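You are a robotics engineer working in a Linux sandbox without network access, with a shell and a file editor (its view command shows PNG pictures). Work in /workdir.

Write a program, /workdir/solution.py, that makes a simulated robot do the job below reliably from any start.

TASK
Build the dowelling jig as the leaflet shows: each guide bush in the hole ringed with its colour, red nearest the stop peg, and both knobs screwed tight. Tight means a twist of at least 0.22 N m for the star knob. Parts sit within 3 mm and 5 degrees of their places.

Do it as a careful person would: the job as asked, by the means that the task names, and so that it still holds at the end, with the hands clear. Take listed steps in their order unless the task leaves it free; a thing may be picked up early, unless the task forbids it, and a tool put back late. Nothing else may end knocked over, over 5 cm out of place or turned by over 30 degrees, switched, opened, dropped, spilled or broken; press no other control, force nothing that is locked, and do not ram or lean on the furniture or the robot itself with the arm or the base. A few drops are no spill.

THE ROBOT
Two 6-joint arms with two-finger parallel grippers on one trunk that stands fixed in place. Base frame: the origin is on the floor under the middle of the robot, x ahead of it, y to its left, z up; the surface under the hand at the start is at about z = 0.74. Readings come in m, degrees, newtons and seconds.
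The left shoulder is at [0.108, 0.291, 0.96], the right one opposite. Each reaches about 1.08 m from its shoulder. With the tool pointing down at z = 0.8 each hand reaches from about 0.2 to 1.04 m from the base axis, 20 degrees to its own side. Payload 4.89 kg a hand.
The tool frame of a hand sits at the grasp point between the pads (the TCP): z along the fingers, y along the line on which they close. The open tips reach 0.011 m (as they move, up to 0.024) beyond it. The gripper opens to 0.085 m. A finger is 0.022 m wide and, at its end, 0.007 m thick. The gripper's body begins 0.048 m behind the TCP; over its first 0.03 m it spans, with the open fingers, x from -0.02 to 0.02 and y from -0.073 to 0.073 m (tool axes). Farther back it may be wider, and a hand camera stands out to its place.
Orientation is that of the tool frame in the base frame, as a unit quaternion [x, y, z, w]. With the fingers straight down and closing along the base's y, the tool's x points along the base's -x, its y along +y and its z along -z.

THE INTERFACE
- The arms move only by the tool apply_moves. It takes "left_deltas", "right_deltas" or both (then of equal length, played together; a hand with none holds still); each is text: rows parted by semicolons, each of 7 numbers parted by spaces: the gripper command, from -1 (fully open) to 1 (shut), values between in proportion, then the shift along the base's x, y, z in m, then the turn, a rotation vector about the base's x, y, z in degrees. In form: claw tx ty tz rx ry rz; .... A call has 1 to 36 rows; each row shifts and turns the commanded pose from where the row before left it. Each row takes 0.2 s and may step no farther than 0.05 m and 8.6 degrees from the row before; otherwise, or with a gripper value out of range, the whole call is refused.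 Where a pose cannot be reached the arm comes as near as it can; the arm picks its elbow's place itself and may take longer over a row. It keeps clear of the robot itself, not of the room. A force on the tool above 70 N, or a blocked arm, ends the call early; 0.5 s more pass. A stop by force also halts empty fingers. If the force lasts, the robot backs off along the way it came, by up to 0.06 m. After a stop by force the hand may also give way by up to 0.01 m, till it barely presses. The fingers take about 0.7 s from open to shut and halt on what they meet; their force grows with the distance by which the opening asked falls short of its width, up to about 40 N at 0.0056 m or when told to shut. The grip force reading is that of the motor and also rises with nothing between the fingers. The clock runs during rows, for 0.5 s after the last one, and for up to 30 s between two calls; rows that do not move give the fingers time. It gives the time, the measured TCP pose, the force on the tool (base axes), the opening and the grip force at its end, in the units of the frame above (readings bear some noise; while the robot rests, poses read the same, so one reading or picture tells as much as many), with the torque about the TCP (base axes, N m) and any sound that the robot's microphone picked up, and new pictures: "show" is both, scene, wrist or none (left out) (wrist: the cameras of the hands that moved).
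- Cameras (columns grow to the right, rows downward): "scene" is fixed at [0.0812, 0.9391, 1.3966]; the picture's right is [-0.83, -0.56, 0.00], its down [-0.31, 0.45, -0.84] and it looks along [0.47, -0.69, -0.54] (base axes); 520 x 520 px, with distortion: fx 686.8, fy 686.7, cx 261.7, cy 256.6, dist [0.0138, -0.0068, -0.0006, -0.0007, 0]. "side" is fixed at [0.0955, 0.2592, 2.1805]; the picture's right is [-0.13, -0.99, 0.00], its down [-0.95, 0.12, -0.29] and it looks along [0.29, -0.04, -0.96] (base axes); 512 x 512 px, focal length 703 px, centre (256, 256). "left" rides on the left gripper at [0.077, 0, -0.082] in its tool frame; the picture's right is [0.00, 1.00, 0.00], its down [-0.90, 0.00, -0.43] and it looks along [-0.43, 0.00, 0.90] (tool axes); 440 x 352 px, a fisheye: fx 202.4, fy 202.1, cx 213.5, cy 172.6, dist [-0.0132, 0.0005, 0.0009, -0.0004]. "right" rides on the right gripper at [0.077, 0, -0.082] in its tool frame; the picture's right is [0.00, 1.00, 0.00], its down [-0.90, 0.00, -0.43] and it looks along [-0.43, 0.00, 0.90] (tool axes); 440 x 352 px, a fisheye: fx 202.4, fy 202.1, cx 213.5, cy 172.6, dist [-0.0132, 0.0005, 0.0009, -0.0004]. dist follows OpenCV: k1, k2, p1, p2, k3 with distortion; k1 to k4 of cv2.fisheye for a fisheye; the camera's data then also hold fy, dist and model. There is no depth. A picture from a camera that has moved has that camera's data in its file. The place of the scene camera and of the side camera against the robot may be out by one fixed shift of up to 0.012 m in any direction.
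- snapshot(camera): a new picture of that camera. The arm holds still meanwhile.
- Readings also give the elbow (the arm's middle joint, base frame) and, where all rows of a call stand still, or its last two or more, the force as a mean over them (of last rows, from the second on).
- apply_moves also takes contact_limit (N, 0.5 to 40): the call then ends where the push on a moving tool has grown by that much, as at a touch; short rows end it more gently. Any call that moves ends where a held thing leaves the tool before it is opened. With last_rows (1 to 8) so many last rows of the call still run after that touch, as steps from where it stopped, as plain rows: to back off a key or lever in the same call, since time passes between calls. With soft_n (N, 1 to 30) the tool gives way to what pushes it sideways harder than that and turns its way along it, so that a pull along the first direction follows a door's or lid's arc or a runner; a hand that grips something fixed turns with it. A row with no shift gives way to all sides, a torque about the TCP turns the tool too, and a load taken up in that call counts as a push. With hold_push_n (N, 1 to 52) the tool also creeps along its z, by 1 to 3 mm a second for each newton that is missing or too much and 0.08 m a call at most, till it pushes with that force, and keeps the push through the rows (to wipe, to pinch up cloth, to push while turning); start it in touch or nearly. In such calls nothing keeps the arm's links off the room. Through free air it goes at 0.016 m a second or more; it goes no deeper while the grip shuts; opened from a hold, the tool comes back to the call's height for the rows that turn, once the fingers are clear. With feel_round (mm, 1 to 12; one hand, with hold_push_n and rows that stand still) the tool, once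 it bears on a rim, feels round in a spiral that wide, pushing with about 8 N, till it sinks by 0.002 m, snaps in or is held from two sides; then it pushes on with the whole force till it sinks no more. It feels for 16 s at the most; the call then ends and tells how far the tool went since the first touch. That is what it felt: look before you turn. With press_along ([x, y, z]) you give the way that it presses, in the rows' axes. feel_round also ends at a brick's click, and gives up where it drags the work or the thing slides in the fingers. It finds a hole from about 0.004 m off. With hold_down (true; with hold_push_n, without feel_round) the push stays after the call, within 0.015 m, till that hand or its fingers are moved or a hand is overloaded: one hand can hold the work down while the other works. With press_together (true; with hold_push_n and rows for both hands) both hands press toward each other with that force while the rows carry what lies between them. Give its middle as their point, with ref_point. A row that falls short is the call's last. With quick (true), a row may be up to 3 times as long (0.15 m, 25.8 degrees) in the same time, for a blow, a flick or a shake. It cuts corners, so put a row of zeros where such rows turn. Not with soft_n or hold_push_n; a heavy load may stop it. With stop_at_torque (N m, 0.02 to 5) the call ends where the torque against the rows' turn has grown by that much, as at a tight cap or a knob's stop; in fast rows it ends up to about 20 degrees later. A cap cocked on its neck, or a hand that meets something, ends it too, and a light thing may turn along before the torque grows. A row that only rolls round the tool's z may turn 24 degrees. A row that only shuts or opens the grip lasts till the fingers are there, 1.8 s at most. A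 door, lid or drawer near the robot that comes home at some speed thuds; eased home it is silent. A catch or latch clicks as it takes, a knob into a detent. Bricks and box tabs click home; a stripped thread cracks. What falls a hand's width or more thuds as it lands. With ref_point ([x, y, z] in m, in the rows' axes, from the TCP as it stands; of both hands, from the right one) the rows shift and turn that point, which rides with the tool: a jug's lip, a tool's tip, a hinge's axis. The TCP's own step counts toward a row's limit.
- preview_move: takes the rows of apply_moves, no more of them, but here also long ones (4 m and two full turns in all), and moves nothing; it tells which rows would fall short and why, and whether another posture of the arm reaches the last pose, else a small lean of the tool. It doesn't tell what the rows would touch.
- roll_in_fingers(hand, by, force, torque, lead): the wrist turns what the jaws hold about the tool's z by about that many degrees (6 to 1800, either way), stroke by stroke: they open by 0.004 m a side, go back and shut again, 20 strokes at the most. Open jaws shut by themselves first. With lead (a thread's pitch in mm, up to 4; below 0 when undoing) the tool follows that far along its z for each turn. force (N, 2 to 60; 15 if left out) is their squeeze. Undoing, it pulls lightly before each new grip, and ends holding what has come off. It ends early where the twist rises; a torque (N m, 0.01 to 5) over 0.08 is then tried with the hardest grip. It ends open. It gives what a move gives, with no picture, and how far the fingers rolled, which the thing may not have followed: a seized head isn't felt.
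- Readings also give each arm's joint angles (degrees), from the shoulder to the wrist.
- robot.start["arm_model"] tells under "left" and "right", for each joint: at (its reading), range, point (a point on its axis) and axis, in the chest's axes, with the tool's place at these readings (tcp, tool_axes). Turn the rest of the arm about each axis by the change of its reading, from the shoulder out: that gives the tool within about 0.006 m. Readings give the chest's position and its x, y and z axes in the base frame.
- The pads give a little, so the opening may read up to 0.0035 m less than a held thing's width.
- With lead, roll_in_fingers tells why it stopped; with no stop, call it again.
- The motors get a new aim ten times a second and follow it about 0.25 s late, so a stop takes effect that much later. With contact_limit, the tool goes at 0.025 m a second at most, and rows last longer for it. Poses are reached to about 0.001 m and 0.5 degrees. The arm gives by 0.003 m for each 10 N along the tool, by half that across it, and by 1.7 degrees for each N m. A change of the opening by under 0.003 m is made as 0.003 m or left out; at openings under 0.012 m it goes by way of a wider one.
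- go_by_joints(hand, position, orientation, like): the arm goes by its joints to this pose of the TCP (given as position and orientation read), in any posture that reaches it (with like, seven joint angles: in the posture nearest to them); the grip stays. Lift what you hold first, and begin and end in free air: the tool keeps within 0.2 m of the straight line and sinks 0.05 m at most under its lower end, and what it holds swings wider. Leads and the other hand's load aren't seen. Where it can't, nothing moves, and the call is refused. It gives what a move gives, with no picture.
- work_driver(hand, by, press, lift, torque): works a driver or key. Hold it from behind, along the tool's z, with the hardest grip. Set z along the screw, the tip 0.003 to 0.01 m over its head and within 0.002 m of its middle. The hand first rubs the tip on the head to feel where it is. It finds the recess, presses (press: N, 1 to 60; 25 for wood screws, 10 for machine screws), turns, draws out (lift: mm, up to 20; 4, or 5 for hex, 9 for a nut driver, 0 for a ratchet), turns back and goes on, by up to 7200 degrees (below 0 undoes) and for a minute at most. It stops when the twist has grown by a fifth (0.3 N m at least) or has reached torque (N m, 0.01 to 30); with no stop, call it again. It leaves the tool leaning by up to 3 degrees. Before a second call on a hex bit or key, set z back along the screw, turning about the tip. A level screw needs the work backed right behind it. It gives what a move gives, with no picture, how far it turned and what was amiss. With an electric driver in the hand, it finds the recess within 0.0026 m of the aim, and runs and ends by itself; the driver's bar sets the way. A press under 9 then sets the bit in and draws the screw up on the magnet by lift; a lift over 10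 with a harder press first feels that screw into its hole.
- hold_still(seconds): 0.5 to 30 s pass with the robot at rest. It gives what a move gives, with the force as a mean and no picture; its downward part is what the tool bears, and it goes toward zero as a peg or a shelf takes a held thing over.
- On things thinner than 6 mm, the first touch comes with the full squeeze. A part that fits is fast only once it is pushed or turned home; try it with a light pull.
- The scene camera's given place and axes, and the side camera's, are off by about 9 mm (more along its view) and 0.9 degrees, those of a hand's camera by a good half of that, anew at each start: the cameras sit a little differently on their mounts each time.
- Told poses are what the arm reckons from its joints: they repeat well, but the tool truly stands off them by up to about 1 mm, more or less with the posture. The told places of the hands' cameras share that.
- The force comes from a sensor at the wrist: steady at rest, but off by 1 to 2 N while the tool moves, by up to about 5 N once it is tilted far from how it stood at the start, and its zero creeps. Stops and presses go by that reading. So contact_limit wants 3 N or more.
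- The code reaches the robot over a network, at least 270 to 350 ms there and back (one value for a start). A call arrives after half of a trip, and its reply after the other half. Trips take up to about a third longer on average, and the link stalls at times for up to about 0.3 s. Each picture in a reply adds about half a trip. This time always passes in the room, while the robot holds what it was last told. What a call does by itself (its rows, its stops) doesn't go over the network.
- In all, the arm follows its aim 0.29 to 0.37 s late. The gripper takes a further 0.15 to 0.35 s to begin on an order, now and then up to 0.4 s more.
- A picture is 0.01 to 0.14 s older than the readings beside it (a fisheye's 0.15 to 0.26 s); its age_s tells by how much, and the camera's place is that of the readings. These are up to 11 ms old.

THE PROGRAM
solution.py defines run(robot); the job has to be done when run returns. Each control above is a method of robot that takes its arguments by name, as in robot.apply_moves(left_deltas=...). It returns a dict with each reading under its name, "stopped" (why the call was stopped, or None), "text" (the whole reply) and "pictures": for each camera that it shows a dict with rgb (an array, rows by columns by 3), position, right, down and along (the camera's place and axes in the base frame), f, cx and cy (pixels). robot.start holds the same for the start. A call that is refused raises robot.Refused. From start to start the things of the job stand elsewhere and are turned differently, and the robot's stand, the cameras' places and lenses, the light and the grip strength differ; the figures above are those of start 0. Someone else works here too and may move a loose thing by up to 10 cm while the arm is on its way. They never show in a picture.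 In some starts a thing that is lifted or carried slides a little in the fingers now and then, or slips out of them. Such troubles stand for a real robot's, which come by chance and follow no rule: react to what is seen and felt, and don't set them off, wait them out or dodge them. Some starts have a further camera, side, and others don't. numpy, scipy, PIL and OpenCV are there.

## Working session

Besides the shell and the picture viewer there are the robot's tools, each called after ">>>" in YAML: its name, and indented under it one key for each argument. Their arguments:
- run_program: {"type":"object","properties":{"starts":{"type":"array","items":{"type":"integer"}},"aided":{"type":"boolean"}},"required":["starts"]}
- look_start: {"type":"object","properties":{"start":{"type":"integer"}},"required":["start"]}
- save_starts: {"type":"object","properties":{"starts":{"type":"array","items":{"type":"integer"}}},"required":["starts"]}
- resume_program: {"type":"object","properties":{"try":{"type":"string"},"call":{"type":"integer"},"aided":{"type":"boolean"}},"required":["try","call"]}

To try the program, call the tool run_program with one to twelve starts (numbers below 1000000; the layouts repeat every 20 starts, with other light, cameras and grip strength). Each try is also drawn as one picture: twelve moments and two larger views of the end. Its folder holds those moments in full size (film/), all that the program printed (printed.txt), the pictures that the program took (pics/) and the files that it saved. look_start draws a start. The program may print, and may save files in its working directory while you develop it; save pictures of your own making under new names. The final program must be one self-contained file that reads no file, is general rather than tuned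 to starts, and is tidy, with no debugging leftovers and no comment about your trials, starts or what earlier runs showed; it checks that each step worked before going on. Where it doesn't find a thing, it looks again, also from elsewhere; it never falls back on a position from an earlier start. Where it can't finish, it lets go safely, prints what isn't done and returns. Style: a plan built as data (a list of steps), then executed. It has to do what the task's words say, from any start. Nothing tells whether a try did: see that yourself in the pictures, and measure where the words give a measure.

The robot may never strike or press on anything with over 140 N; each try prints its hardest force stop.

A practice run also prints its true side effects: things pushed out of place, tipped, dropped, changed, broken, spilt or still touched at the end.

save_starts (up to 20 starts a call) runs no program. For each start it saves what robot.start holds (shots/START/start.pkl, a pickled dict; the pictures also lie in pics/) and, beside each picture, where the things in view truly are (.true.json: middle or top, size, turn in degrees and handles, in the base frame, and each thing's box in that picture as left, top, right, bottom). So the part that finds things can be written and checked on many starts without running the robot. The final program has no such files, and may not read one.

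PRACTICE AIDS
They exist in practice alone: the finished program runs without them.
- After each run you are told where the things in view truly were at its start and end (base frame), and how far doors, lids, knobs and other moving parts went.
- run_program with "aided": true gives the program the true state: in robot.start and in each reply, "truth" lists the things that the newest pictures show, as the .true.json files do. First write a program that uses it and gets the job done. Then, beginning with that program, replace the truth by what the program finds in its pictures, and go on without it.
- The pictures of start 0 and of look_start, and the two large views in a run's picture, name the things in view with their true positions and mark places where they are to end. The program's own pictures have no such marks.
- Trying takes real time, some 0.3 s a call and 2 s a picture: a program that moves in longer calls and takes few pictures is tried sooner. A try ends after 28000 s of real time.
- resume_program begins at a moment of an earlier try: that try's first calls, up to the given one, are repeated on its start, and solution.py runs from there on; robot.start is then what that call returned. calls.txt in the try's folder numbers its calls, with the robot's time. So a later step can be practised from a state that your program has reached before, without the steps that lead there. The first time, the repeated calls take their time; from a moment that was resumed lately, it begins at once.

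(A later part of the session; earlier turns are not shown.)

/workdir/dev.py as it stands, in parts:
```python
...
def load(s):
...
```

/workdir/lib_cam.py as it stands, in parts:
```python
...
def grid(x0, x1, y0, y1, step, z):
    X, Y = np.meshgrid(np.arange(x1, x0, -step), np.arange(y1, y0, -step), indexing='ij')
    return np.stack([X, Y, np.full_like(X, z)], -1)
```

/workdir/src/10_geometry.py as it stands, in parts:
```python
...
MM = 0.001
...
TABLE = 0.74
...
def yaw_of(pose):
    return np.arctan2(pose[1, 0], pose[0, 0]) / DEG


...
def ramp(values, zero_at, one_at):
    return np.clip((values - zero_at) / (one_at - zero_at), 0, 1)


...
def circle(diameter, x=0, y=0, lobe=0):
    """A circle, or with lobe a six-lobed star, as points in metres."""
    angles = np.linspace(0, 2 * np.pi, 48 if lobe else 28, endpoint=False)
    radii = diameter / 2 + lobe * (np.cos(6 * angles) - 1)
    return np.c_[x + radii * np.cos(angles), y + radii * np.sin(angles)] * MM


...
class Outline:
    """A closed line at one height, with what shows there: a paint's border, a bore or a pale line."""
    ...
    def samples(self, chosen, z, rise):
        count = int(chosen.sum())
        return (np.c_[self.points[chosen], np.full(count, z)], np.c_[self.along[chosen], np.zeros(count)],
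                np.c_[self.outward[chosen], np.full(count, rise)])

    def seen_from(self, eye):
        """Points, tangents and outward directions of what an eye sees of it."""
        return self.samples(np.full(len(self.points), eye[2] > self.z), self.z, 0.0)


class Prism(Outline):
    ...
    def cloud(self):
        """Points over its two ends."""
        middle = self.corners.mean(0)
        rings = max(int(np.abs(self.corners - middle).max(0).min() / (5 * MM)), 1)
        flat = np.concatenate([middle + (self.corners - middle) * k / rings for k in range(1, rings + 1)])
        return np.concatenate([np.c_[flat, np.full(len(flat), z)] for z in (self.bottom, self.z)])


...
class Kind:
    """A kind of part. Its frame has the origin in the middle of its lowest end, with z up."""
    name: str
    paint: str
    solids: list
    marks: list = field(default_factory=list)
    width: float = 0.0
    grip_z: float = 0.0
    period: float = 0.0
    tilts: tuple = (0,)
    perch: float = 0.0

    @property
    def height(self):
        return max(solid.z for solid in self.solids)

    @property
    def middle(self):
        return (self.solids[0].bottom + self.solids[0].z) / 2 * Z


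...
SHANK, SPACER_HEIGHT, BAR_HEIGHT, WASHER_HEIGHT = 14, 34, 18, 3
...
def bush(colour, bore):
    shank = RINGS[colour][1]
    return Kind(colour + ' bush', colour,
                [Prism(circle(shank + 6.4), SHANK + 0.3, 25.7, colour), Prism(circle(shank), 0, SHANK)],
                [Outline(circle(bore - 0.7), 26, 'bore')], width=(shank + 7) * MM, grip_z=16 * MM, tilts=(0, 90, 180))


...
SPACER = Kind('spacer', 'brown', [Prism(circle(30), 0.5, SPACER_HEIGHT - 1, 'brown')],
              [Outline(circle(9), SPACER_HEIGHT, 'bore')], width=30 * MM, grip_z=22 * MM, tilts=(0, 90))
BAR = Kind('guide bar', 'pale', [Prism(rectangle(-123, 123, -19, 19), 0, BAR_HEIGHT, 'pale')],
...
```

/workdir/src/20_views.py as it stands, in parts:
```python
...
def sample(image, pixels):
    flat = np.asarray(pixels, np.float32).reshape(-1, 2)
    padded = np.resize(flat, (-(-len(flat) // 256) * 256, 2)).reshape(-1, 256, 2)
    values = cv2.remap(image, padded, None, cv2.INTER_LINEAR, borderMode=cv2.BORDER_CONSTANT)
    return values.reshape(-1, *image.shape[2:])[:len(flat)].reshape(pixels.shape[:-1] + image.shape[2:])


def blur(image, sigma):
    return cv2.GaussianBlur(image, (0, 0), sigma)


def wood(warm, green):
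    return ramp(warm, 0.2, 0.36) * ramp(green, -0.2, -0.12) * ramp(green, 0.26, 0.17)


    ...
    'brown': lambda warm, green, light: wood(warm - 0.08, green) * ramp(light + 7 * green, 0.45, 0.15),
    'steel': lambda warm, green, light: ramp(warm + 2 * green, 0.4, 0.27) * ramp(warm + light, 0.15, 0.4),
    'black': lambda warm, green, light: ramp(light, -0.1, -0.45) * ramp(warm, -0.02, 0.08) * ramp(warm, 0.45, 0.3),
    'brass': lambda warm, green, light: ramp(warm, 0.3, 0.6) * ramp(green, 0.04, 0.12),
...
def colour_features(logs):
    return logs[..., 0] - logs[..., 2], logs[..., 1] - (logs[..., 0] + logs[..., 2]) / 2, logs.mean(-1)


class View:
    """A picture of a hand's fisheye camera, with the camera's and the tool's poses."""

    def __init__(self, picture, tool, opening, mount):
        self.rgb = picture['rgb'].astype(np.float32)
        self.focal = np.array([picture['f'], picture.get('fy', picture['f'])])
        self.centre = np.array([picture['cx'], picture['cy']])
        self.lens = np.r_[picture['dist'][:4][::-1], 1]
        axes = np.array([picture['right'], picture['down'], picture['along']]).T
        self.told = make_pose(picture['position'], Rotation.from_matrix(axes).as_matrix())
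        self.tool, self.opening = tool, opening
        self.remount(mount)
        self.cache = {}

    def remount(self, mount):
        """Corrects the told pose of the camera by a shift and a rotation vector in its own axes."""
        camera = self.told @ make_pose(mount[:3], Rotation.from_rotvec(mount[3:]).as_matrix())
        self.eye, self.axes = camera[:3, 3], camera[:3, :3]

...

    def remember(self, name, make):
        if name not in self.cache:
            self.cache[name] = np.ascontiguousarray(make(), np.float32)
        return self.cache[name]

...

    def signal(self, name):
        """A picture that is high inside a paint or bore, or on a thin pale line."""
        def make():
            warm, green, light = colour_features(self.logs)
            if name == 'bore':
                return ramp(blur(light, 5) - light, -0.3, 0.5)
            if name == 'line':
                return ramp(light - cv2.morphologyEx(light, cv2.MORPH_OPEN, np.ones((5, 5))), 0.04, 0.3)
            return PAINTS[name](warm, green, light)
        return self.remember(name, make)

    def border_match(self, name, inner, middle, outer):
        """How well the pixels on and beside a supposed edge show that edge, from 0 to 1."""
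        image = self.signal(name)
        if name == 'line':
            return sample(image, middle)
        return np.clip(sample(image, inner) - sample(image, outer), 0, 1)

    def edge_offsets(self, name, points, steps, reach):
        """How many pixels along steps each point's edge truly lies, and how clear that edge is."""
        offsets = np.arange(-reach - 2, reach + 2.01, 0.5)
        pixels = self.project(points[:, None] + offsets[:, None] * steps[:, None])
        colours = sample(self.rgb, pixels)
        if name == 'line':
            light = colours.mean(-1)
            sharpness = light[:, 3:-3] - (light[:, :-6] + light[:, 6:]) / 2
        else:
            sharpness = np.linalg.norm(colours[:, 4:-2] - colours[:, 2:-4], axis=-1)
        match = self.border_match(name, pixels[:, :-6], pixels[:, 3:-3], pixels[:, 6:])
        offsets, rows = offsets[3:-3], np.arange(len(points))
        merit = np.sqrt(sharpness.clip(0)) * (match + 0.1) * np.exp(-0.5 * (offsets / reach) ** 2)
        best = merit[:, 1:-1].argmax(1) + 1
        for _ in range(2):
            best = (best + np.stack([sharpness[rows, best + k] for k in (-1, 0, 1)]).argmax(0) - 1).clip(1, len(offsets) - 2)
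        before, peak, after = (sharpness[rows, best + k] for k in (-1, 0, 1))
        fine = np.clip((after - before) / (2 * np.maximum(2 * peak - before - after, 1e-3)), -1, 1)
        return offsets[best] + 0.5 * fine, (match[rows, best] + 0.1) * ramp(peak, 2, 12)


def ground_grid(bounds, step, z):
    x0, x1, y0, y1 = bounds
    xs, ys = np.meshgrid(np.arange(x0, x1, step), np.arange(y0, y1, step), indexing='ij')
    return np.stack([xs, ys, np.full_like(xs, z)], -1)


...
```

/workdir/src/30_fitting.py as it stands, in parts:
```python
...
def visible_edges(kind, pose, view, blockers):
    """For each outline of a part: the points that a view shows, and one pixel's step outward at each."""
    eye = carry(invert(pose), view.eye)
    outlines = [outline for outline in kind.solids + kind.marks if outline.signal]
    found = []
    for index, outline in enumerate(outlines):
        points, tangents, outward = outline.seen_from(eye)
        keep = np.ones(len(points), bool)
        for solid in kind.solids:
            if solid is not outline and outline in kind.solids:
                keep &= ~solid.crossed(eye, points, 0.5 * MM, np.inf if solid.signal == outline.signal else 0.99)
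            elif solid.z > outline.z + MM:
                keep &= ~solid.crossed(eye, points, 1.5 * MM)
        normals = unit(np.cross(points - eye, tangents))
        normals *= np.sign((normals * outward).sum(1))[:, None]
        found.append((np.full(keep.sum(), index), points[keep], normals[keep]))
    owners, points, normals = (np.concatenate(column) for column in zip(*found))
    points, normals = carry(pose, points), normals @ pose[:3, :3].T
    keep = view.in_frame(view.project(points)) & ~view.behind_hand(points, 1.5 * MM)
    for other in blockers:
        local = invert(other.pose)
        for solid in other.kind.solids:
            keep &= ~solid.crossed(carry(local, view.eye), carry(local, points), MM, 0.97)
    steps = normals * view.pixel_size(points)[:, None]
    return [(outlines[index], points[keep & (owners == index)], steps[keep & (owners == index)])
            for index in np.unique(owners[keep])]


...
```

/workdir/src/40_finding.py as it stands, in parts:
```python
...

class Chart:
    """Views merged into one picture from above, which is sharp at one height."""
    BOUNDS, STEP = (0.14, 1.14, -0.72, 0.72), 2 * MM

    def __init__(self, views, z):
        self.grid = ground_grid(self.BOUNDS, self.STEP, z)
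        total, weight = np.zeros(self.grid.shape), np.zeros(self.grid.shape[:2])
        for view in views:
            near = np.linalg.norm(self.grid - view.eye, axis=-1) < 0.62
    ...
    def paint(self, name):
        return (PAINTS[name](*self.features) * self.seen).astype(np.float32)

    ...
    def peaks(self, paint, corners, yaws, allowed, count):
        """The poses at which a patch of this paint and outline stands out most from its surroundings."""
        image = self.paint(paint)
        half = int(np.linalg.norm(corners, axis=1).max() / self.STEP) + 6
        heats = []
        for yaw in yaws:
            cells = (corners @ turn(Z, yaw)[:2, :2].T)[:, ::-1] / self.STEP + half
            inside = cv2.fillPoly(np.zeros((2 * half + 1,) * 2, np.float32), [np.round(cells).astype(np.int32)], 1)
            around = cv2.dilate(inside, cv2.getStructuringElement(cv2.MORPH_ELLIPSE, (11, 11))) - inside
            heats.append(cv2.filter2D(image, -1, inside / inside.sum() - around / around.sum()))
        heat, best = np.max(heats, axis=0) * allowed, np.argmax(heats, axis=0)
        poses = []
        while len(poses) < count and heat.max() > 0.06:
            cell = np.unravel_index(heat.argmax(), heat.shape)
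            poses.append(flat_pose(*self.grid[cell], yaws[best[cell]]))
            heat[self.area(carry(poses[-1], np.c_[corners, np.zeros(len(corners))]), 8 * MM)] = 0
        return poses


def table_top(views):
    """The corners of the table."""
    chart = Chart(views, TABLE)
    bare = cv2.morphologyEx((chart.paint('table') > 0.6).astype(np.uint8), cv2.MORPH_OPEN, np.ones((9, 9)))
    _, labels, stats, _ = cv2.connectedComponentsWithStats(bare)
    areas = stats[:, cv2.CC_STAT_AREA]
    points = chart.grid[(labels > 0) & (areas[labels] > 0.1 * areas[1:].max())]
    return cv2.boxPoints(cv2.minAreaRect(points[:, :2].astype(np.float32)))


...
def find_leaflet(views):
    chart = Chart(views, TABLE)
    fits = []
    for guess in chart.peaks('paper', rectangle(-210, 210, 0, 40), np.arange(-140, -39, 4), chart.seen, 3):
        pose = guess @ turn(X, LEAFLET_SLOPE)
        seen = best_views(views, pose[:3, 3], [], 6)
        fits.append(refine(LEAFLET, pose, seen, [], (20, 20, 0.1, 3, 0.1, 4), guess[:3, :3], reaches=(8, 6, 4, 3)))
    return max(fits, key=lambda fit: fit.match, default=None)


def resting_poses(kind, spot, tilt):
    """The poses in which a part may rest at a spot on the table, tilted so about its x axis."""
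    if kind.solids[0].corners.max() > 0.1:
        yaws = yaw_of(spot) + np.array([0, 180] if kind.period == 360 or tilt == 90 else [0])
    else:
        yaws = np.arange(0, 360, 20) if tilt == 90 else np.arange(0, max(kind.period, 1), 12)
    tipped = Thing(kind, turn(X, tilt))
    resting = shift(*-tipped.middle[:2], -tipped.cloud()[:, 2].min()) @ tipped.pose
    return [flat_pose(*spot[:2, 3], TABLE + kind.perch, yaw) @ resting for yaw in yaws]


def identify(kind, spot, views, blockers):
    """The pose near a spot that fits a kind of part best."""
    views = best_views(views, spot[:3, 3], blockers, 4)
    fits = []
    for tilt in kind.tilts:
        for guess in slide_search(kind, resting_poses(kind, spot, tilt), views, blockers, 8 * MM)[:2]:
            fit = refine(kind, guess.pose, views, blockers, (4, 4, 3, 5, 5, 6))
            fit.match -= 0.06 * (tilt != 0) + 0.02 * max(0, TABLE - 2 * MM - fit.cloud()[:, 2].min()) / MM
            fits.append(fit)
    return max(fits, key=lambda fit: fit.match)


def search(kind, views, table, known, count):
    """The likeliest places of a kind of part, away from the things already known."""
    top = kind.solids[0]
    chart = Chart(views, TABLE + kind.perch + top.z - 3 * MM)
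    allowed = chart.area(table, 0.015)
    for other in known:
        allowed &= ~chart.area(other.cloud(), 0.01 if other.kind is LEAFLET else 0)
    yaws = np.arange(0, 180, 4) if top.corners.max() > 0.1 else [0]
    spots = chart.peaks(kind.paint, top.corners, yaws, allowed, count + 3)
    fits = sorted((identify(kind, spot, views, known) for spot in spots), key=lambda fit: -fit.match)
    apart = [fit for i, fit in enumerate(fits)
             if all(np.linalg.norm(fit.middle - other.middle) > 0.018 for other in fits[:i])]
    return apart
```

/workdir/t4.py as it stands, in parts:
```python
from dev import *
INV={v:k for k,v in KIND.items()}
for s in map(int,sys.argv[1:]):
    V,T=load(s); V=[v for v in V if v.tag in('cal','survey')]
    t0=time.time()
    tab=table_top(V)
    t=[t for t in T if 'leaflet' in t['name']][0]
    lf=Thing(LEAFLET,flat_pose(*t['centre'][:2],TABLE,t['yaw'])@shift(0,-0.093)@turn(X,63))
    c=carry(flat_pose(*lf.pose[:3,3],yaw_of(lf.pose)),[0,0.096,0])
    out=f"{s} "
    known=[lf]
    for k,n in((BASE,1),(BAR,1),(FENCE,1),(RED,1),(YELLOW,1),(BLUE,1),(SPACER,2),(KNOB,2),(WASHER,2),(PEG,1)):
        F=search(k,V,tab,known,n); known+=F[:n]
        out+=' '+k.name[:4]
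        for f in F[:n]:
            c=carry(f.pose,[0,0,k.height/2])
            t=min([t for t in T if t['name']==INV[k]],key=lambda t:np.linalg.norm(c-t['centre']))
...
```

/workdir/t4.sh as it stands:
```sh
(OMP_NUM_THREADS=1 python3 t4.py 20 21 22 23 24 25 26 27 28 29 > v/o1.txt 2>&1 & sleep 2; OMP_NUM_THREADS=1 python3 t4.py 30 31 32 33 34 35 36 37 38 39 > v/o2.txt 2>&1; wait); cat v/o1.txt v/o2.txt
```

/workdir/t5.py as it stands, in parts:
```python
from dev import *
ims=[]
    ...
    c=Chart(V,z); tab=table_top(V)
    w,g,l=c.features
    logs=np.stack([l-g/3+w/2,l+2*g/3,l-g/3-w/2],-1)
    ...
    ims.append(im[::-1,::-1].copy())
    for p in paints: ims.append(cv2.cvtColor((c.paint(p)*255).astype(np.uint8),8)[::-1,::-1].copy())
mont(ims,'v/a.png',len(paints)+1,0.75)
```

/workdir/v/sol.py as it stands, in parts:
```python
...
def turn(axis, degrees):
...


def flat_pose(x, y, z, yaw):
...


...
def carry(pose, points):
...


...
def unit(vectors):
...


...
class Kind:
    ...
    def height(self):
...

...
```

View /workdir/v/a.png

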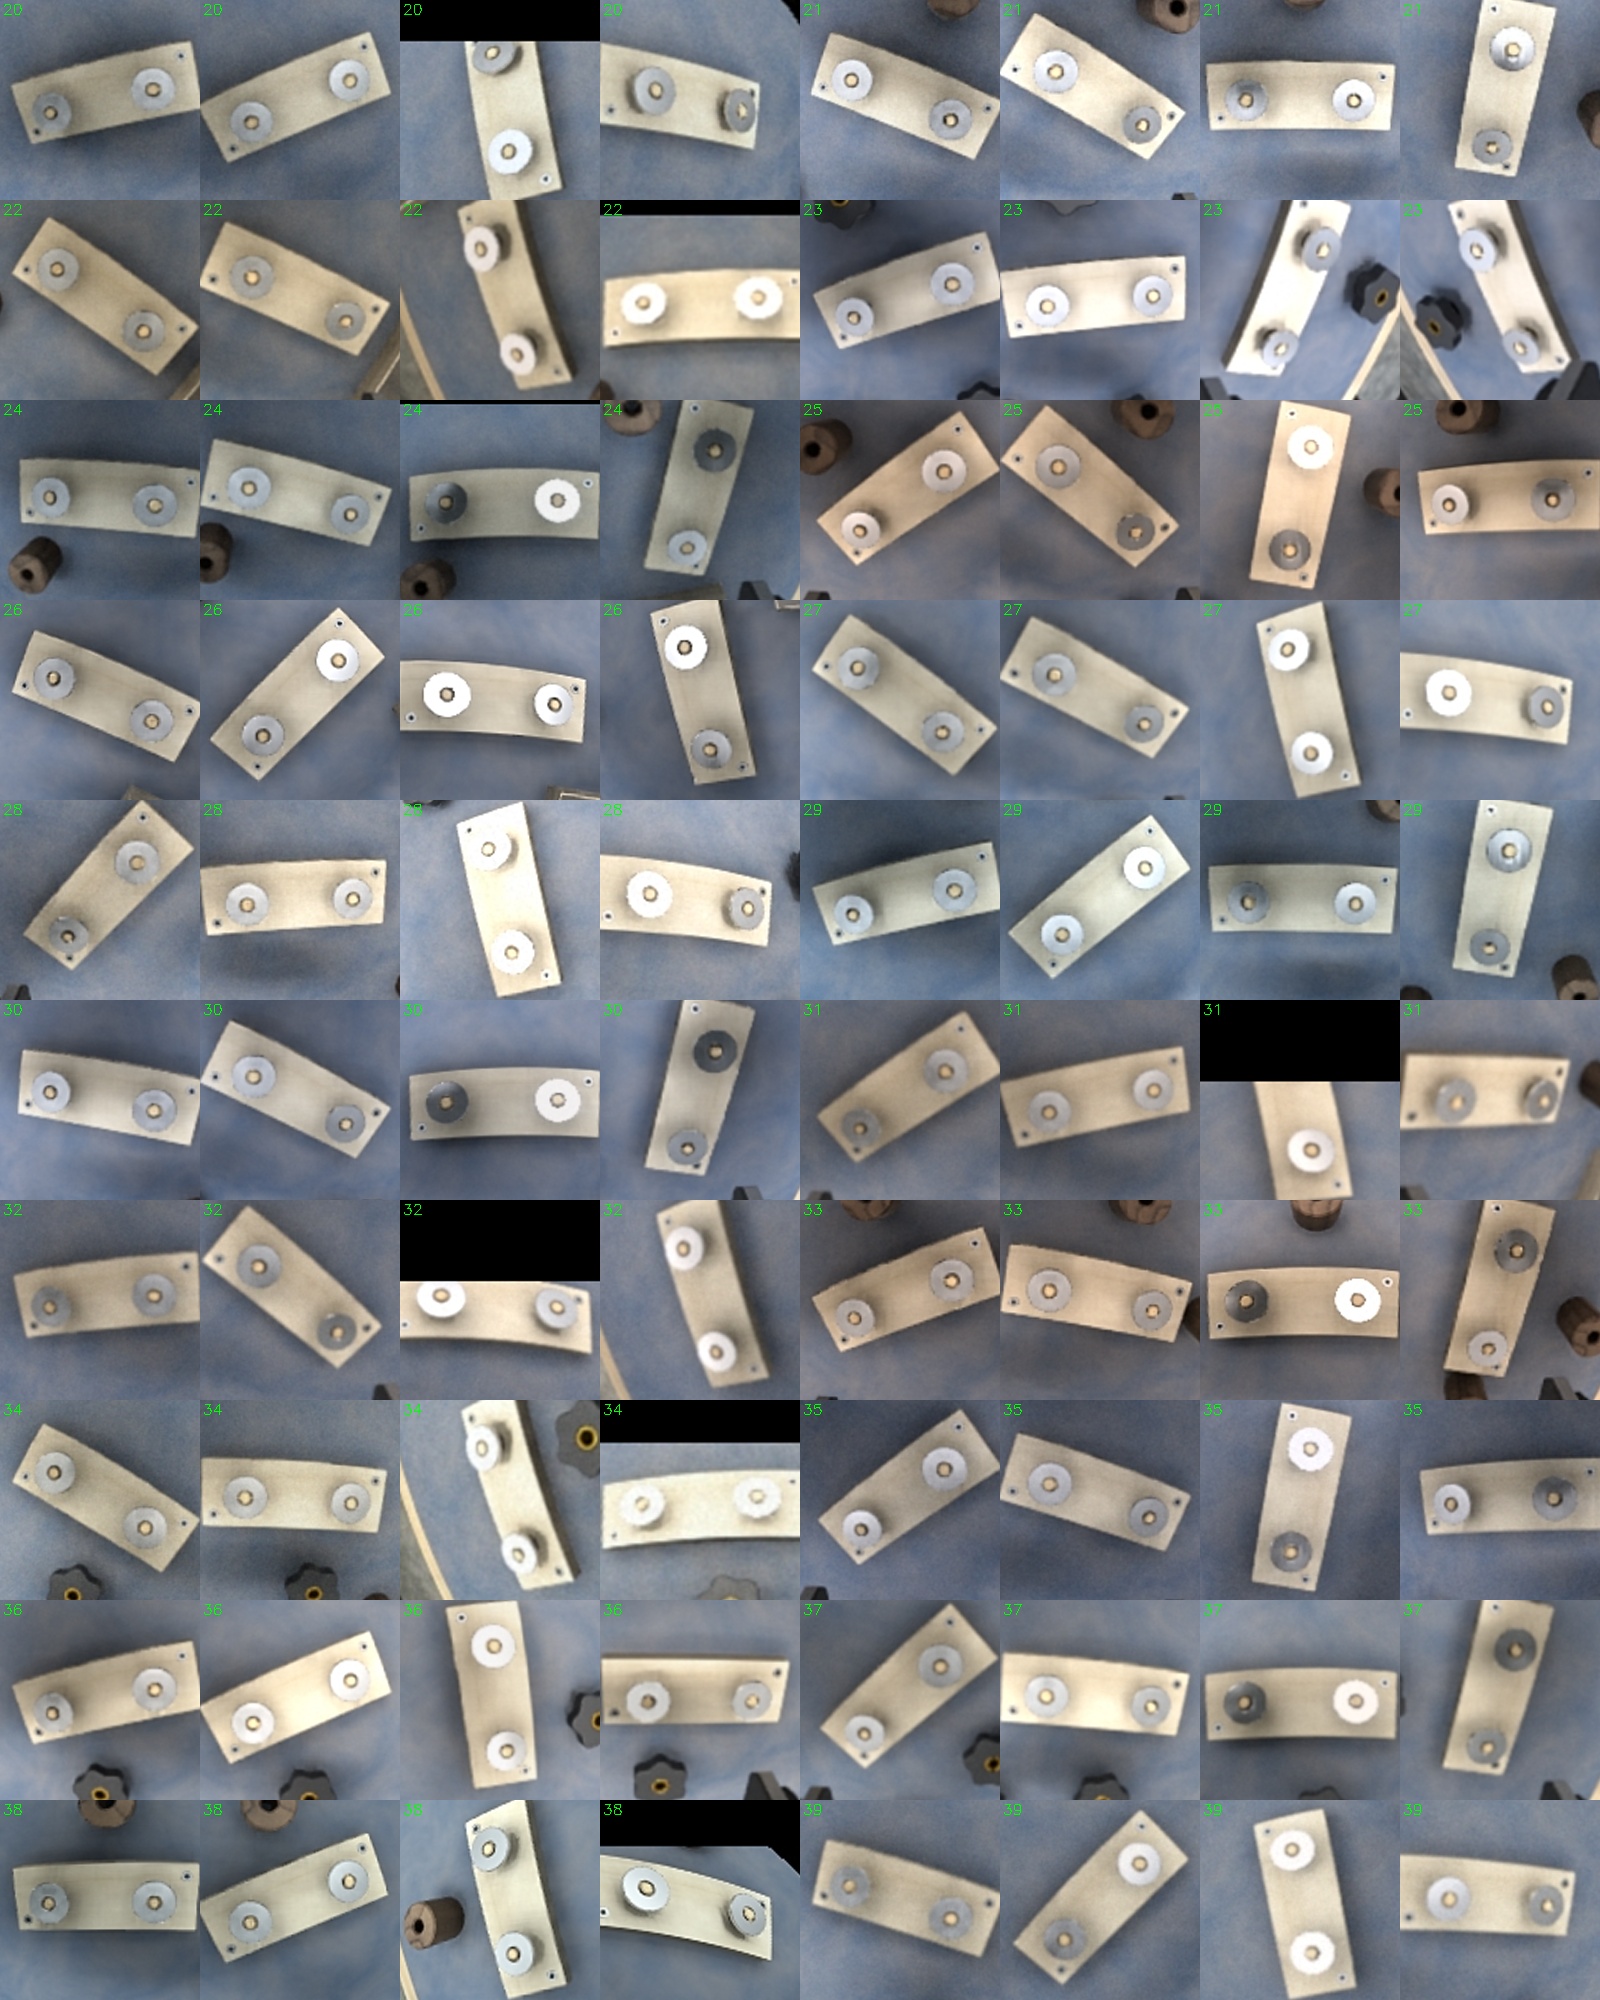

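```bash
cd /workdir && python3 - <<'EOF'
p='/workdir/src/20_views.py'; s=open(p).read()
s=s.replace("""    'steel': lambda warm, green, light: ramp(warm + 2 * green, 0.4, 0.27) * ramp(warm + light, 0.15, 0.4),
""","""    'steel': lambda warm, green, light: ramp(warm + 2 * green, 0.55, 0.15) * ramp(warm, -0.15, 0),
""")
s=s.replace("""            return sample(image, middle)
""","""            return sample(image, middle)
        if name == 'steel':
            warm, green, light = colour_features(sample(self.logs, inner) - sample(self.logs, outer))
            return ramp(sample(image, inner), 0.1, 0.4) * ramp(np.abs(warm + 2 * green) + 0.4 * np.abs(light), 0.05, 0.2)
""")
open(p,'w').write(s)
p='/workdir/src/10_geometry.py'; s=open(p).read()
s=s.replace("""        return self.samples(np.full(len(self.points), eye[2] > self.z), self.z, 0.0)""","""        facing = eye[2] > self.z if self.z else eye[2] < 0
        return self.samples(np.full(len(self.points), facing), self.z, 0.0)""")
s=s.replace("[Outline(circle(bore - 0.7), 26, 'bore')], width","[Outline(circle(bore - 0.7), z, 'bore') for z in (0, 26)],\n                width")
s=s.replace("[Outline(circle(9), SPACER_HEIGHT, 'bore')]","[Outline(circle(9), z, 'bore') for z in (0, SPACER_HEIGHT)]")
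s=s.replace("""    @property
    def middle(self):""","""    @property
    def long(self):
        return self.solids[0].corners.max() > 0.1

    @property
    def middle(self):""")
open(p,'w').write(s)
p='/workdir/src/30_fitting.py'; s=open(p).read()
s=s.replace("elif solid.z > outline.z + MM:","elif solid.z > outline.z + MM > MM:")
open(p,'w').write(s)
p='/workdir/src/40_finding.py'; s=open(p).read()
s=s.replace("""        half = int(np.linalg.norm(corners, axis=1).max() / self.STEP) + 6
""","""        rim = max(5, int(np.ptp(corners, axis=0).min() / self.STEP / 4))
        half = int(np.linalg.norm(corners, axis=1).max() / self.STEP) + rim + 1
""").replace("(11, 11))) - inside","(2 * rim + 1,) * 2)) - inside")
s=s.replace("""    if kind.solids[0].corners.max() > 0.1:
        yaws = yaw_of(spot) + np.array([0, 180] if kind.period == 360 or tilt == 90 else [0])
""","""    if kind.long:
        yaws = [yaw_of(spot) + end + skew for end in (0, 180)[:1 + (kind.period == 360 or tilt == 90)] for skew in (-3, -1, 1, 3)]
""")
s=s.replace("np.arange(0, max(kind.period, 1), 12)","np.arange(0, max(kind.period, 1), 6)")
s=s.replace("views, blockers, 8 * MM)[:2]:","views, blockers, (16 if kind.long else 8) * MM)[:2]:")
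s=s.replace("""            fit.match -= 0.06 * (tilt != 0) + 0.02 * max(0, TABLE - 2 * MM - fit.cloud()[:, 2].min()) / MM
""","""            afloat = fit.cloud()[:, 2].min() - TABLE - kind.perch
            fit.match -= 0.06 * (tilt != 0) + 0.2 * ramp(abs(afloat), 3 * MM, 12 * MM) * (afloat < 0 or not kind.long)
""")
s=s.replace("if top.corners.max() > 0.1 else","if kind.long else")
s=s.replace("allowed, count + 3)","allowed, count + (1 if kind.long else 5))")
open(p,'w').write(s)
EOF
bash t4.sh
```

```text
20  base 0.44/0.07 guid 0.51/0.13 fenc 0.78/0.27 red  0.74/- yell 0.90/0.30 blue 0.81/- spac 0.64 0.64/0.23 star 0.67 0.60/0.36 wash 0.49!!(e552 l0/0 y0) 0.37!!(e926 l1/0 y0)/0.29 stop 0.74/0.38 19s
21  base 0.46/0.21 guid 0.75/0.03 fenc 0.95/0.48 red  0.87/- yell 0.94/0.33 blue 0.90/- spac 0.70 0.66/0.36 star 0.70 0.59/0.20 wash 0.28!!(e282 l0/0 y0) 0.26!!(e194 l0/0 y0)/0.25 stop 0.60/0.31 20s
22  base 0.56/0.20 guid 0.71/0.13 fenc 0.93/0.39 red /- yell 0.96/0.36 blue 0.92/- spac 0.75 0.67/0.23 star 0.74 0.33!!(e334 l0/0 y28)/0.25 wash 0.25!!(e796 l0/0 y0) 0.24!!(e492 l0/0 y0)/0.22 stop 0.83/0.13 19s
23  base 0.67/0.17 guid 0.82/0.20 fenc 0.46!!(e511 l6/0 y90)/0.41 red  0.86/0.02 yell 0.95/0.37 blue 0.84/0.06 spac 0.67 0.53/0.29 star 0.67 0.66/0.19 wash 0.36!!(e555 l1/0 y0) 0.28!!(e525 l0/0 y0)/0.27 stop 0.26!!(e3 l1/0 y0)/0.18 19s
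24  base 0.57/0.07 guid 0.81/-0.03 fenc 0.39!!(e287 l10/0 y85)/0.34 red  0.81/- yell 0.86/0.33 blue 0.85/- spac 0.70 0.69/0.33 star 0.63 0.61/0.16 wash 0.34!!(e905 l0/0 y0) 0.30!!(e809 l0/0 y0)/0.29 stop 0.78/0.23 19s
25  base 0.62/0.01 guid 0.70/0.19 fenc 0.92/0.35 red  0.82/- yell 0.94/0.36 blue 0.89/- spac 0.80 0.71/0.23 star 0.74 0.69/0.15 wash 0.63 0.30!!(e277 l1/0 y0)/0.28 stop 0.66/0.13 22s
26  base 0.65/0.14 guid 0.58/0.18 fenc 0.94/0.33 red  0.79/- yell 0.94/0.33 blue 0.79/- spac 0.75 0.71/0.24 star 0.62!!(e2 l2/0 y4) 0.61/0.14 wash 0.31!!(e500 l2/0 y0) 0.29!!(e529 l0/0 y0)/0.27 stop 0.55!!(e226 l86/0 y0)/0.53 22s
27  base 0.43/0.03 guid 0.71/0.16 fenc 0.80/0.34 red  0.85/- yell 0.95/0.27 blue 0.85/- spac 0.64 0.62/0.21 star 0.68 0.18!!(e179 l1/0 y25)/0.17 wash 0.41!!(e915 l0/0 y0) 0.30!!(e285 l0/0 y0)/0.28 stop 0.85/0.35 21s
28  base 0.42/0.03 guid 0.57/0.16 fenc 0.79/0.32 red  0.76/- yell 0.90/0.36 blue 0.85/- spac 0.67 0.55/0.22 star 0.70 0.63/0.38 wash 0.28!!(e542 l0/0 y0) 0.27!!(e797 l1/0 y0)/0.23 stop 0.67/0.38 19s
29  base 0.46/0.06 guid 0.59/-0.01 fenc 0.34!!(e472 l1/90 y77)/0.32 red  0.74/- yell 0.64/0.31 blue 0.78/- spac 0.75 0.63/0.46 star 0.61 0.43!!(e1 l2/0 y11)/0.12 wash 0.31!!(e462 l1/0 y0) 0.30!!(e362 l0/0 y0)/0.29 stop 0.71/0.38 21s
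30  base 0.54/0.11 guid 0.58/0.13 fenc 0.90/0.42 red  0.81/- yell 0.77/0.37 blue 0.86/- spac 0.67 0.65/0.22 star 0.69 0.68/0.30 wash 0.30!!(e554 l1/0 y0) 0.29!!(e278 l1/0 y0)/0.26 stop 0.62/0.23 20s
31  base 0.48/0.16 guid 0.47/0.13 fenc 0.95/0.28 red  0.79/- yell 0.90/0.18 blue 0.89/- spac 0.59 0.52/0.22 star 0.64 0.52!!(e1 l4/0 y10)/0.15 wash 0.44!!(e862 l0/0 y0) 0.26!!(e685 l1/0 y0)/0.16 stop 0.62!!(e3 l2/0 y0)/0.41 21s
32  base 0.62/0.10 guid 0.86/0.16 fenc 0.40!!(e527 l5/0 y90)/0.26 red  0.92/- yell 0.98/0.34 blue 0.91/- spac 0.77 0.63/0.35 star 0.68 0.60!!(e1 l1/0 y16)/0.14 wash 0.26!!(e520 l0/0 y0) 0.24!!(e531 l1/0 y0)/0.24 stop 0.86/0.15 19s
33  base 0.60/0.14 guid 0.79/0.12 fenc 0.89/0.43 red  0.80/0.00 yell 0.87/0.35 blue 0.90/- spac 0.81 0.81/0.24 star 0.71 0.67/0.15 wash 0.75 0.29!!(e527 l0/0 y0)/0.28 stop 0.71/0.42 19s
34  base 0.43/-0.03 guid 0.77/0.12 fenc 0.43!!(e620 l1/0 y82)/0.40 red  0.81/- yell 0.88/0.36 blue 0.82/- spac 0.71 0.67/0.24 star 0.67 0.60/0.20 wash 0.34!!(e789 l0/0 y0) 0.24!!(e532 l1/0 y0)/0.21 stop 0.66/0.27 18s
35  base 0.58/0.08 guid 0.70/-0.00 fenc 0.73/0.30 red  0.87/- yell 0.92/0.36 blue 0.84/- spac 0.65 0.61/0.25 star 0.71 0.64/0.29 wash 0.45!!(e898 l0/0 y0) 0.34!!(e398 l1/0 y0)/0.33 stop 0.70/0.41 22s
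36  base 0.44/0.17 guid 0.57/0.19 fenc 0.95/0.41 red  0.79/- yell 0.87/0.34 blue 0.92/- spac 0.69 0.63/0.16 star 0.66 0.60/0.29 wash 0.20!!(e831 l0/0 y0) 0.14!!(e398 l1/0 y0)/0.13 stop 0.46/0.39 22s
37  base 0.48/0.04 guid 0.85/0.15 fenc 0.88/0.46 red  0.89/- yell 0.94/0.33 blue 0.94/- spac 0.69 0.59/0.30 star 0.71 0.71/0.21 wash 0.36!!(e682 l0/0 y0) 0.29!!(e542 l0/0 y0)/0.28 stop 0.77/0.23 20s
38  base 0.61/0.14 guid 0.69/0.03 fenc 0.32!!(e419 l0/0 y86)/0.31 red  0.93/0.00 yell 0.88/0.38 blue 0.91/- spac 0.80 0.70/0.39 star 0.66 0.64/0.26 wash 0.33!!(e520 l1/0 y0) 0.26!!(e544 l0/0 y0)/0.23 stop 0.37!!(e468 l90/0 y0)/0.32 20s
39  base 0.58/0.21 guid 0.65/0.12 fenc 0.94/0.30 red  0.86/- yell 0.93/0.22 blue 0.87/- spac 0.75 0.59/0.22 star 0.66 0.62/0.19 wash 0.41!!(e508 l1/0 y0) 0.29!!(e798 l0/0 y0)/0.27 stop 0.92/0.14 19s
```

```bash
cd /workdir && python3 - <<'EOF'
p='/workdir/src/20_views.py'; s=open(p).read()
a=s.index("    def signal(self, name):"); b=s.index("    def edge_offsets")
common=s[a:b]; s=s[:a]+s[b:]
a=s.index("    def remember(self"); b=s.index("    @property\n    def clear")
rem=s[a:b]; s=s[:a]+s[b:]
s=s.replace('''class View:
''','''class Picture:
    """Log colours against the table's (logs), and what is worked out from them."""

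    def __init__(self):
        self.cache = {}

'''+rem+common+'''
class View(Picture):
''')
s=s.replace("""        self.remount(mount)
        self.cache = {}
""","""        self.remount(mount)
""").replace("""        self.rgb = picture['rgb']""","""        super().__init__()
        self.rgb = picture['rgb']""")
open(p,'w').write(s)
p='/workdir/src/40_finding.py'; s=open(p).read()
a=s.index("class Chart"); b=s.index("def table_top")
s=s[:a]+'''class Chart(Picture):
    """Views merged into one picture from above, which is sharp at one height."""
    BOUNDS, STEP = (0.14, 1.14, -0.72, 0.72), 2 * MM

    def __init__(self, views, z):
        super().__init__()
        self.grid = ground_grid(self.BOUNDS, self.STEP, z)
        total, weight = np.zeros(self.grid.shape), np.zeros(self.grid.shape[:2])
        for view in views:
            near = np.linalg.norm(self.grid - view.eye, axis=-1) < 0.7
            pixels, rays = view.project(self.grid[near]), self.grid[near] - view.eye
            trust = (rays[:, 2] / (rays ** 2).sum(1)) ** 4 * (sample(view.clear, pixels) > 0.99)
            total[near] += trust[:, None] * sample(view.logs, pixels)
            weight[near] += trust
        self.seen = weight > 0
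        self.logs = (total / (weight[..., None] + 1e-9)).astype(np.float32)

    def project(self, points):
        return (points[..., :2] - self.grid[0, 0, :2])[..., ::-1] / self.STEP

    def area(self, points, margin=0.0):
        """The cells within a margin of the points' convex hull."""
        hull = cv2.convexHull(np.round(self.project(points)).astype(np.int32))
        mask = cv2.fillConvexPoly(np.zeros(self.seen.shape, np.uint8), hull, 1)
        return cv2.polylines(mask, [hull], True, 1, int(2 * margin / self.STEP) + 1) > 0

    def patch_heat(self, paint, corners, yaw):
        """How much a patch of this paint and outline would stand out from its surroundings, at each cell."""
        rim = max(5, int(np.ptp(corners, axis=0).min() / self.STEP / 4))
        half = int(np.linalg.norm(corners, axis=1).max() / self.STEP) + rim + 1
        cells = (corners @ turn(Z, yaw)[:2, :2].T)[:, ::-1] / self.STEP + half
        inside = cv2.fillPoly(np.zeros((2 * half + 1,) * 2, np.float32), [np.round(cells).astype(np.int32)], 1)
        around = cv2.dilate(inside, disc(rim)) - inside
        return cv2.filter2D(self.signal(paint), -1, inside / inside.sum() - around / around.sum())

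    def ring_heat(self, paint, corners):
        """How much of a round border of this paint shows about each cell."""
        cells, spokes = self.project(self.grid), corners[::2, ::-1] / self.STEP
        return blur(np.mean([self.border_match(paint, cells + 0.65 * spoke, None, cells + spoke + 2 * unit(spoke))
                             for spoke in spokes], axis=0), 0.7)

    def peaks(self, paint, corners, yaws, allowed, count):
        """The poses at which an outline fits best; a round one has no yaws."""
        heats = [self.patch_heat(paint, corners, yaw) for yaw in yaws] or [self.ring_heat(paint, corners)]
        heat, best = np.max(heats, axis=0) * allowed, np.argmax(heats, axis=0)
        poses = []
        while len(poses) < count and heat.max() > 0.1:
            cell = np.unravel_index(heat.argmax(), heat.shape)
            poses.append(flat_pose(*self.grid[cell], yaws[best[cell]] if yaws else 0))
            heat[self.area(carry(poses[-1], np.c_[corners, np.zeros(len(corners))]), 8 * MM)] = 0
        return poses


'''+s[b:]
s=s.replace("chart.paint(","chart.signal(").replace("(chart.signal('table') > 0.6)","(chart.signal('table') * chart.seen > 0.6)").replace("np.ones((9, 9))","disc(4)")
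s=s.replace("np.arange(-140, -39, 4)","range(-140, -39, 4)").replace("np.arange(0, 180, 4) if kind.long else [0]","range(0, 180, 4) if kind.long else []")
s=s.replace("count + (1 if kind.long else 5)","count + 4")
open(p,'w').write(s)
p='/workdir/src/20_views.py'; s=open(p).read()
s=s.replace("def wood(","def disc(radius):\n    return cv2.getStructuringElement(cv2.MORPH_ELLIPSE, (2 * radius + 1,) * 2)\n\n\ndef wood(")
open(p,'w').write(s)
s=open('t5.py').read().replace("c.features","colour_features(c.logs)").replace("c.paint(","c.signal("); open('t5.py','w').write(s)
EOF
bash t4.sh
```

```text
20  base 0.44/0.07 guid 0.51/0.20 fenc 0.78/0.27 red  0.74/- yell 0.90/0.30 blue 0.81/- spac 0.64 0.64/0.22 star 0.67 0.60!!(e1 l2/0 y4)/0.38 wash 0.59 0.48!!(e552 l0/0 y0)/0.46 stop 0.74/0.39 26s
21  base 0.46/0.21 guid 0.75/0.22 fenc 0.95/0.48 red  0.87/- yell 0.94/0.33 blue 0.90/- spac 0.70 0.66/0.35 star 0.70 0.58/0.16 wash 0.64 0.60/0.47 stop 0.60/0.40 26s
22  base 0.56/0.20 guid 0.71/0.15 fenc 0.93/0.41 red /- yell 0.96/0.36 blue 0.92/- spac 0.75 0.67/0.23 star 0.74 0.33!!(e334 l1/0 y26)/0.23 wash 0.62 0.58/0.54 stop 0.83/0.17 24s
23  base 0.67/0.17 guid 0.82/0.20 fenc 0.92/0.50 red  0.86/0.01 yell 0.95/0.37 blue 0.84/0.06 spac 0.67 0.53/0.30 star 0.67 0.66/0.17 wash 0.49!!(e625 l1/0 y0) 0.49!!(e569 l1/0 y0)/0.38 stop 0.24!!(e939 l90/0 y0)/0.23 24s
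24  base 0.57/0.16 guid 0.81/0.15 fenc 0.85/0.44 red  0.81/- yell 0.86/0.33 blue 0.85/- spac 0.70 0.69/0.26 star 0.63 0.61/0.18 wash 0.75 0.66/0.25 stop 0.78/0.36 25s
25  base 0.62/0.13 guid 0.70/0.19 fenc 0.92/0.41 red  0.82/- yell 0.94/0.36 blue 0.89/- spac 0.80 0.71/0.21 star 0.74 0.69/0.15 wash 0.64 0.63/0.30 stop 0.66/0.33 25s
26  base 0.65/0.14 guid 0.58/0.18 fenc 0.94/0.44 red  0.79/- yell 0.94/0.33 blue 0.79/- spac 0.75 0.71/0.15 star 0.62 0.61/0.30 wash 0.76 0.75/0.30 stop 0.56!!(e225 l88/0 y0)/0.36 27s
27  base 0.43/0.13 guid 0.71/0.18 fenc 0.80/0.50 red  0.85/- yell 0.95/0.27 blue 0.85/- spac 0.64 0.62/0.21 star 0.68 0.51/0.38 wash 0.68 0.54/0.29 stop 0.85/0.24 25s
28  base 0.42/0.11 guid 0.57/0.18 fenc 0.79/0.36 red  0.76/- yell 0.90/0.36 blue 0.85/- spac 0.67 0.55/0.21 star 0.70 0.59/0.38 wash 0.67 0.43!!(e97 l1/0 y0)/0.37 stop 0.67/0.39 26s
29  base 0.46/0.09 guid 0.59/0.16 fenc 0.74/0.39 red  0.74/- yell 0.64/0.31 blue 0.78/- spac 0.75 0.63/0.17 star 0.61 0.43!!(e1 l2/0 y11)/0.27 wash 0.61 0.58/0.28 stop 0.71/0.38 26s
30  base 0.54/0.11 guid 0.58/0.15 fenc 0.90/0.42 red  0.81/0.00 yell 0.77/0.37 blue 0.86/- spac 0.67 0.65/0.18 star 0.68 0.68/0.27 wash 0.69 0.60/0.51 stop 0.62/0.20 27s
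31  base 0.48/0.15 guid 0.47/0.39 fenc 0.95/0.49 red  0.79/- yell 0.90/0.15 blue 0.89/- spac 0.59 0.52/0.22 star 0.64 0.52!!(e1 l4/0 y10)/0.22 wash 0.56 0.48/0.21 stop 0.62!!(e3 l2/0 y0)/0.40 27s
32  base 0.62/0.23 guid 0.86/0.16 fenc 0.86/0.48 red  0.92/- yell 0.98/0.34 blue 0.91/- spac 0.77 0.63/0.22 star 0.68 0.59!!(e1 l1/0 y16)/0.30 wash 0.68 0.62/0.00 stop 0.86/0.16 24s
33  base 0.60/0.21 guid 0.79/0.13 fenc 0.89/0.50 red  0.80/0.00 yell 0.87/0.35 blue 0.90/- spac 0.81 0.81/0.18 star 0.71 0.67/0.16 wash 0.75 0.65/0.32 stop 0.71/0.42 26s
34  base 0.43/0.16 guid 0.77/0.14 fenc 0.47!!(e787 l4/0 y86)/0.43 red  0.81/- yell 0.88/0.36 blue 0.82/- spac 0.71 0.67/0.24 star 0.67 0.20!!(e497 l1/0 y8)/0.13 wash 0.49 0.41/0.34 stop 0.66/0.25 24s
35  base 0.58/0.19 guid 0.70/0.18 fenc 0.73/0.42 red  0.87/- yell 0.92/0.39 blue 0.84/- spac 0.65 0.61/0.19 star 0.71 0.64/0.23 wash 0.63 0.61/0.41 stop 0.70/0.35 26s
36  base 0.44/0.17 guid 0.57/0.19 fenc 0.95/0.46 red  0.79/- yell 0.87/0.34 blue 0.92/- spac 0.69 0.63/0.17 star 0.66 0.60/0.40 wash 0.63 0.56/0.17 stop 0.46/0.39 29s
37  base 0.48/0.06 guid 0.85/0.15 fenc 0.88/0.46 red  0.89/- yell 0.94/0.33 blue 0.94/- spac 0.69 0.59/0.22 star 0.71 0.71/0.20 wash 0.66 0.64/0.26 stop 0.77/0.25 25s
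38  base 0.61/0.15 guid 0.69/0.14 fenc 0.75/0.46 red  0.93/0.00 yell 0.88/0.38 blue 0.91/- spac 0.80 0.70/0.21 star 0.66 0.64/0.26 wash 0.69 0.61/0.35 stop 0.47!!(e5 l1/0 y0)/0.36 25s
39  base 0.58/0.21 guid 0.65/0.19 fenc 0.94/0.46 red  0.86/- yell 0.93/0.22 blue 0.87/- spac 0.75 0.59/0.35 star 0.66 0.62/0.18 wash 0.58 0.52/0.41 stop 0.92/0.37 27s
```

```bash
cd /workdir && df -h . | tail -1 && ls runs/007_start20 runs/007_start20/pics | head -30 && head -5 runs/007_start20/calls.txt && python3 - <<'EOF'
import pickle
l=pickle.load(open('runs/007_start20/log.pkl','rb'))
print(l[1].keys()); print(l[1]['text'][:1500])
import pprint; pprint.pprint(l[0]['arm_model']['left'],width=200)
for r in l[1:6]: print(r['left_position'],r['left_orientation'],r['left_joint angles'],r["left joints allow a turn about the tool's z of"])
EOF
```

```text
/dev/vda        252G  2.2G   80G   3% /
runs/007_start20:
calls.txt
film
film.png
log.pkl
pics
printed.txt
solution.py

runs/007_start20/pics:
000_left.json
000_left.png
000_right.json
000_right.png
000_scene.json
000_scene.png
000_side.json
000_side.png
001_left.json
001_left.png
001_right.json
001_right.png
002_left.json
002_left.png
002_right.json
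002_right.png
004_left.json
004_left.png
004_right.json
004_right.png
1 3.1 s apply_moves
2 7.4 s apply_moves
3 11.7 s apply_moves
4 16.0 s apply_moves
5 20.4 s apply_moves
dict_keys(['stopped', 'text', 't', 'left_position', 'left_orientation', 'left_force', 'left_mean force', 'left_wrist_torque', 'left_grip_width', 'left_grasp_force', 'left_joint angles', 'left_elbow', 'right_position', 'right_orientation', 'right_force', 'right_mean force', 'right_wrist_torque', 'right_grip_width', 'right_grasp_force', 'right_joint angles', 'right_elbow', "left joints allow a turn about the tool's z of", "right joints allow a turn about the tool's z of", 'chest position', 'chest axes', 'truth', 'pictures', 'tag'])
t: 3.1
left_position: [0.52, 0.4202, 0.9596]
left_orientation: [0.0, 1.0, 0.0, 0.0]
left_force: [0.3, 0.0, 0.4]
left_mean force: [0.28, 0.02, 0.36]
left_wrist_torque: [0.0, 0.05, 0.01]
left_grip_width: 0.0852
left_grasp_force: 0.1
left_joint angles: [-17.0, -0.9, 0.0, 118.7, 117.9, 90.0, -17.0]
left_elbow: [0.056, 0.411, 1.3852]
right_position: [0.5201, -0.4201, 0.9596]
right_orientation: [-0.001, 1.0, 0.0, 0.0]
right_force: [-0.7, 0.1, -0.5]
right_mean force: [-0.45, -0.48, -0.35]
right_wrist_torque: [-0.01, -0.07, 0.02]
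right_grip_width: 0.0852
right_grasp_force: 0.1
right_joint angles: [-17.0, -0.8, 0.0, 118.7, 117.9, 90.0, -17.0]
right_elbow: [0.056, -0.411, 1.3848]
left joints allow a turn about the tool's z of: [150.0, -190.0]
right joints allow a turn about the tool's z of: [190.0, -150.0]
chest position: [0.0, 0.0002, 0.9602]
chest axes: [[1.0, 0.0, 0.0], [0.0, 1.0, 0.0], [0.0, 0.0, 1.0]]
{'at': [-16.14, -2.22, 0.0, 109.14, 106.91, 90.02, -16.16],
 'axis': [[0.0, 0.0, -1.0], [-0.278, 0.9606, 0.0], [0.0, 0.0, 0.0], [-0.278, 0.9606, 0.0], [0.278, -0.9606, 0.0], [0.9606, 0.278, -0.0001], [0.0002, -0.0003, 1.0]],
 'point': [[0.06, 0.42, 0.0], [0.0984, 0.2874, 0.0], [0.0984, 0.2874, 0.0], [0.0461, 0.4087, 0.4247], [0.4064, 0.5129, 0.3106], [0.4417, 0.391, 0.3106], [0.5377, 0.4188, 0.2106]],
 'range': [[-170.0, 170.0], [-95.0, 112.0], [0.0, 0.0], [2.0, 164.0], [-66.0, 273.0], [-170.0, 170.0], [-175.0, 175.0]],
 'slides': [False, False, False, False, False, False, False],
 'tcp': [0.5377, 0.4188, 0.0686],
 'tool_axes': [[-1.0, 0.0003, 0.0002], [0.0003, 1.0, 0.0003], [-0.0002, 0.0003, -1.0]]}
[0.52, 0.4202, 0.9596] [0.0, 1.0, 0.0, 0.0] [-17.0, -0.9, 0.0, 118.7, 117.9, 90.0, -17.0] [150.0, -190.0]
[0.5201, 0.3, 0.8701] [0.764, -0.645, -0.002, 0.001] [-1.7, 9.5, 0.0, 123.4, 132.7, 90.1, 98.0] [270.0, -70.0]
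[0.5597, 0.3009, 0.8702] [-0.003, 1.0, 0.0, -0.002] [-1.7, 14.1, 0.0, 117.4, 131.3, 90.0, -1.4] [170.0, -170.0]
[0.5196, 0.2991, 0.8702] [0.765, 0.644, -0.001, 0.0] [-1.7, 9.4, 0.0, 123.6, 132.9, 90.0, -101.4] [70.0, -270.0]
[0.5198, 0.2197, 0.9599] [0.002, 1.0, 0.0, 0.001] [8.0, 4.8, 0.0, 112.8, 117.7, 90.0, 7.8] [180.0, -160.0]
```

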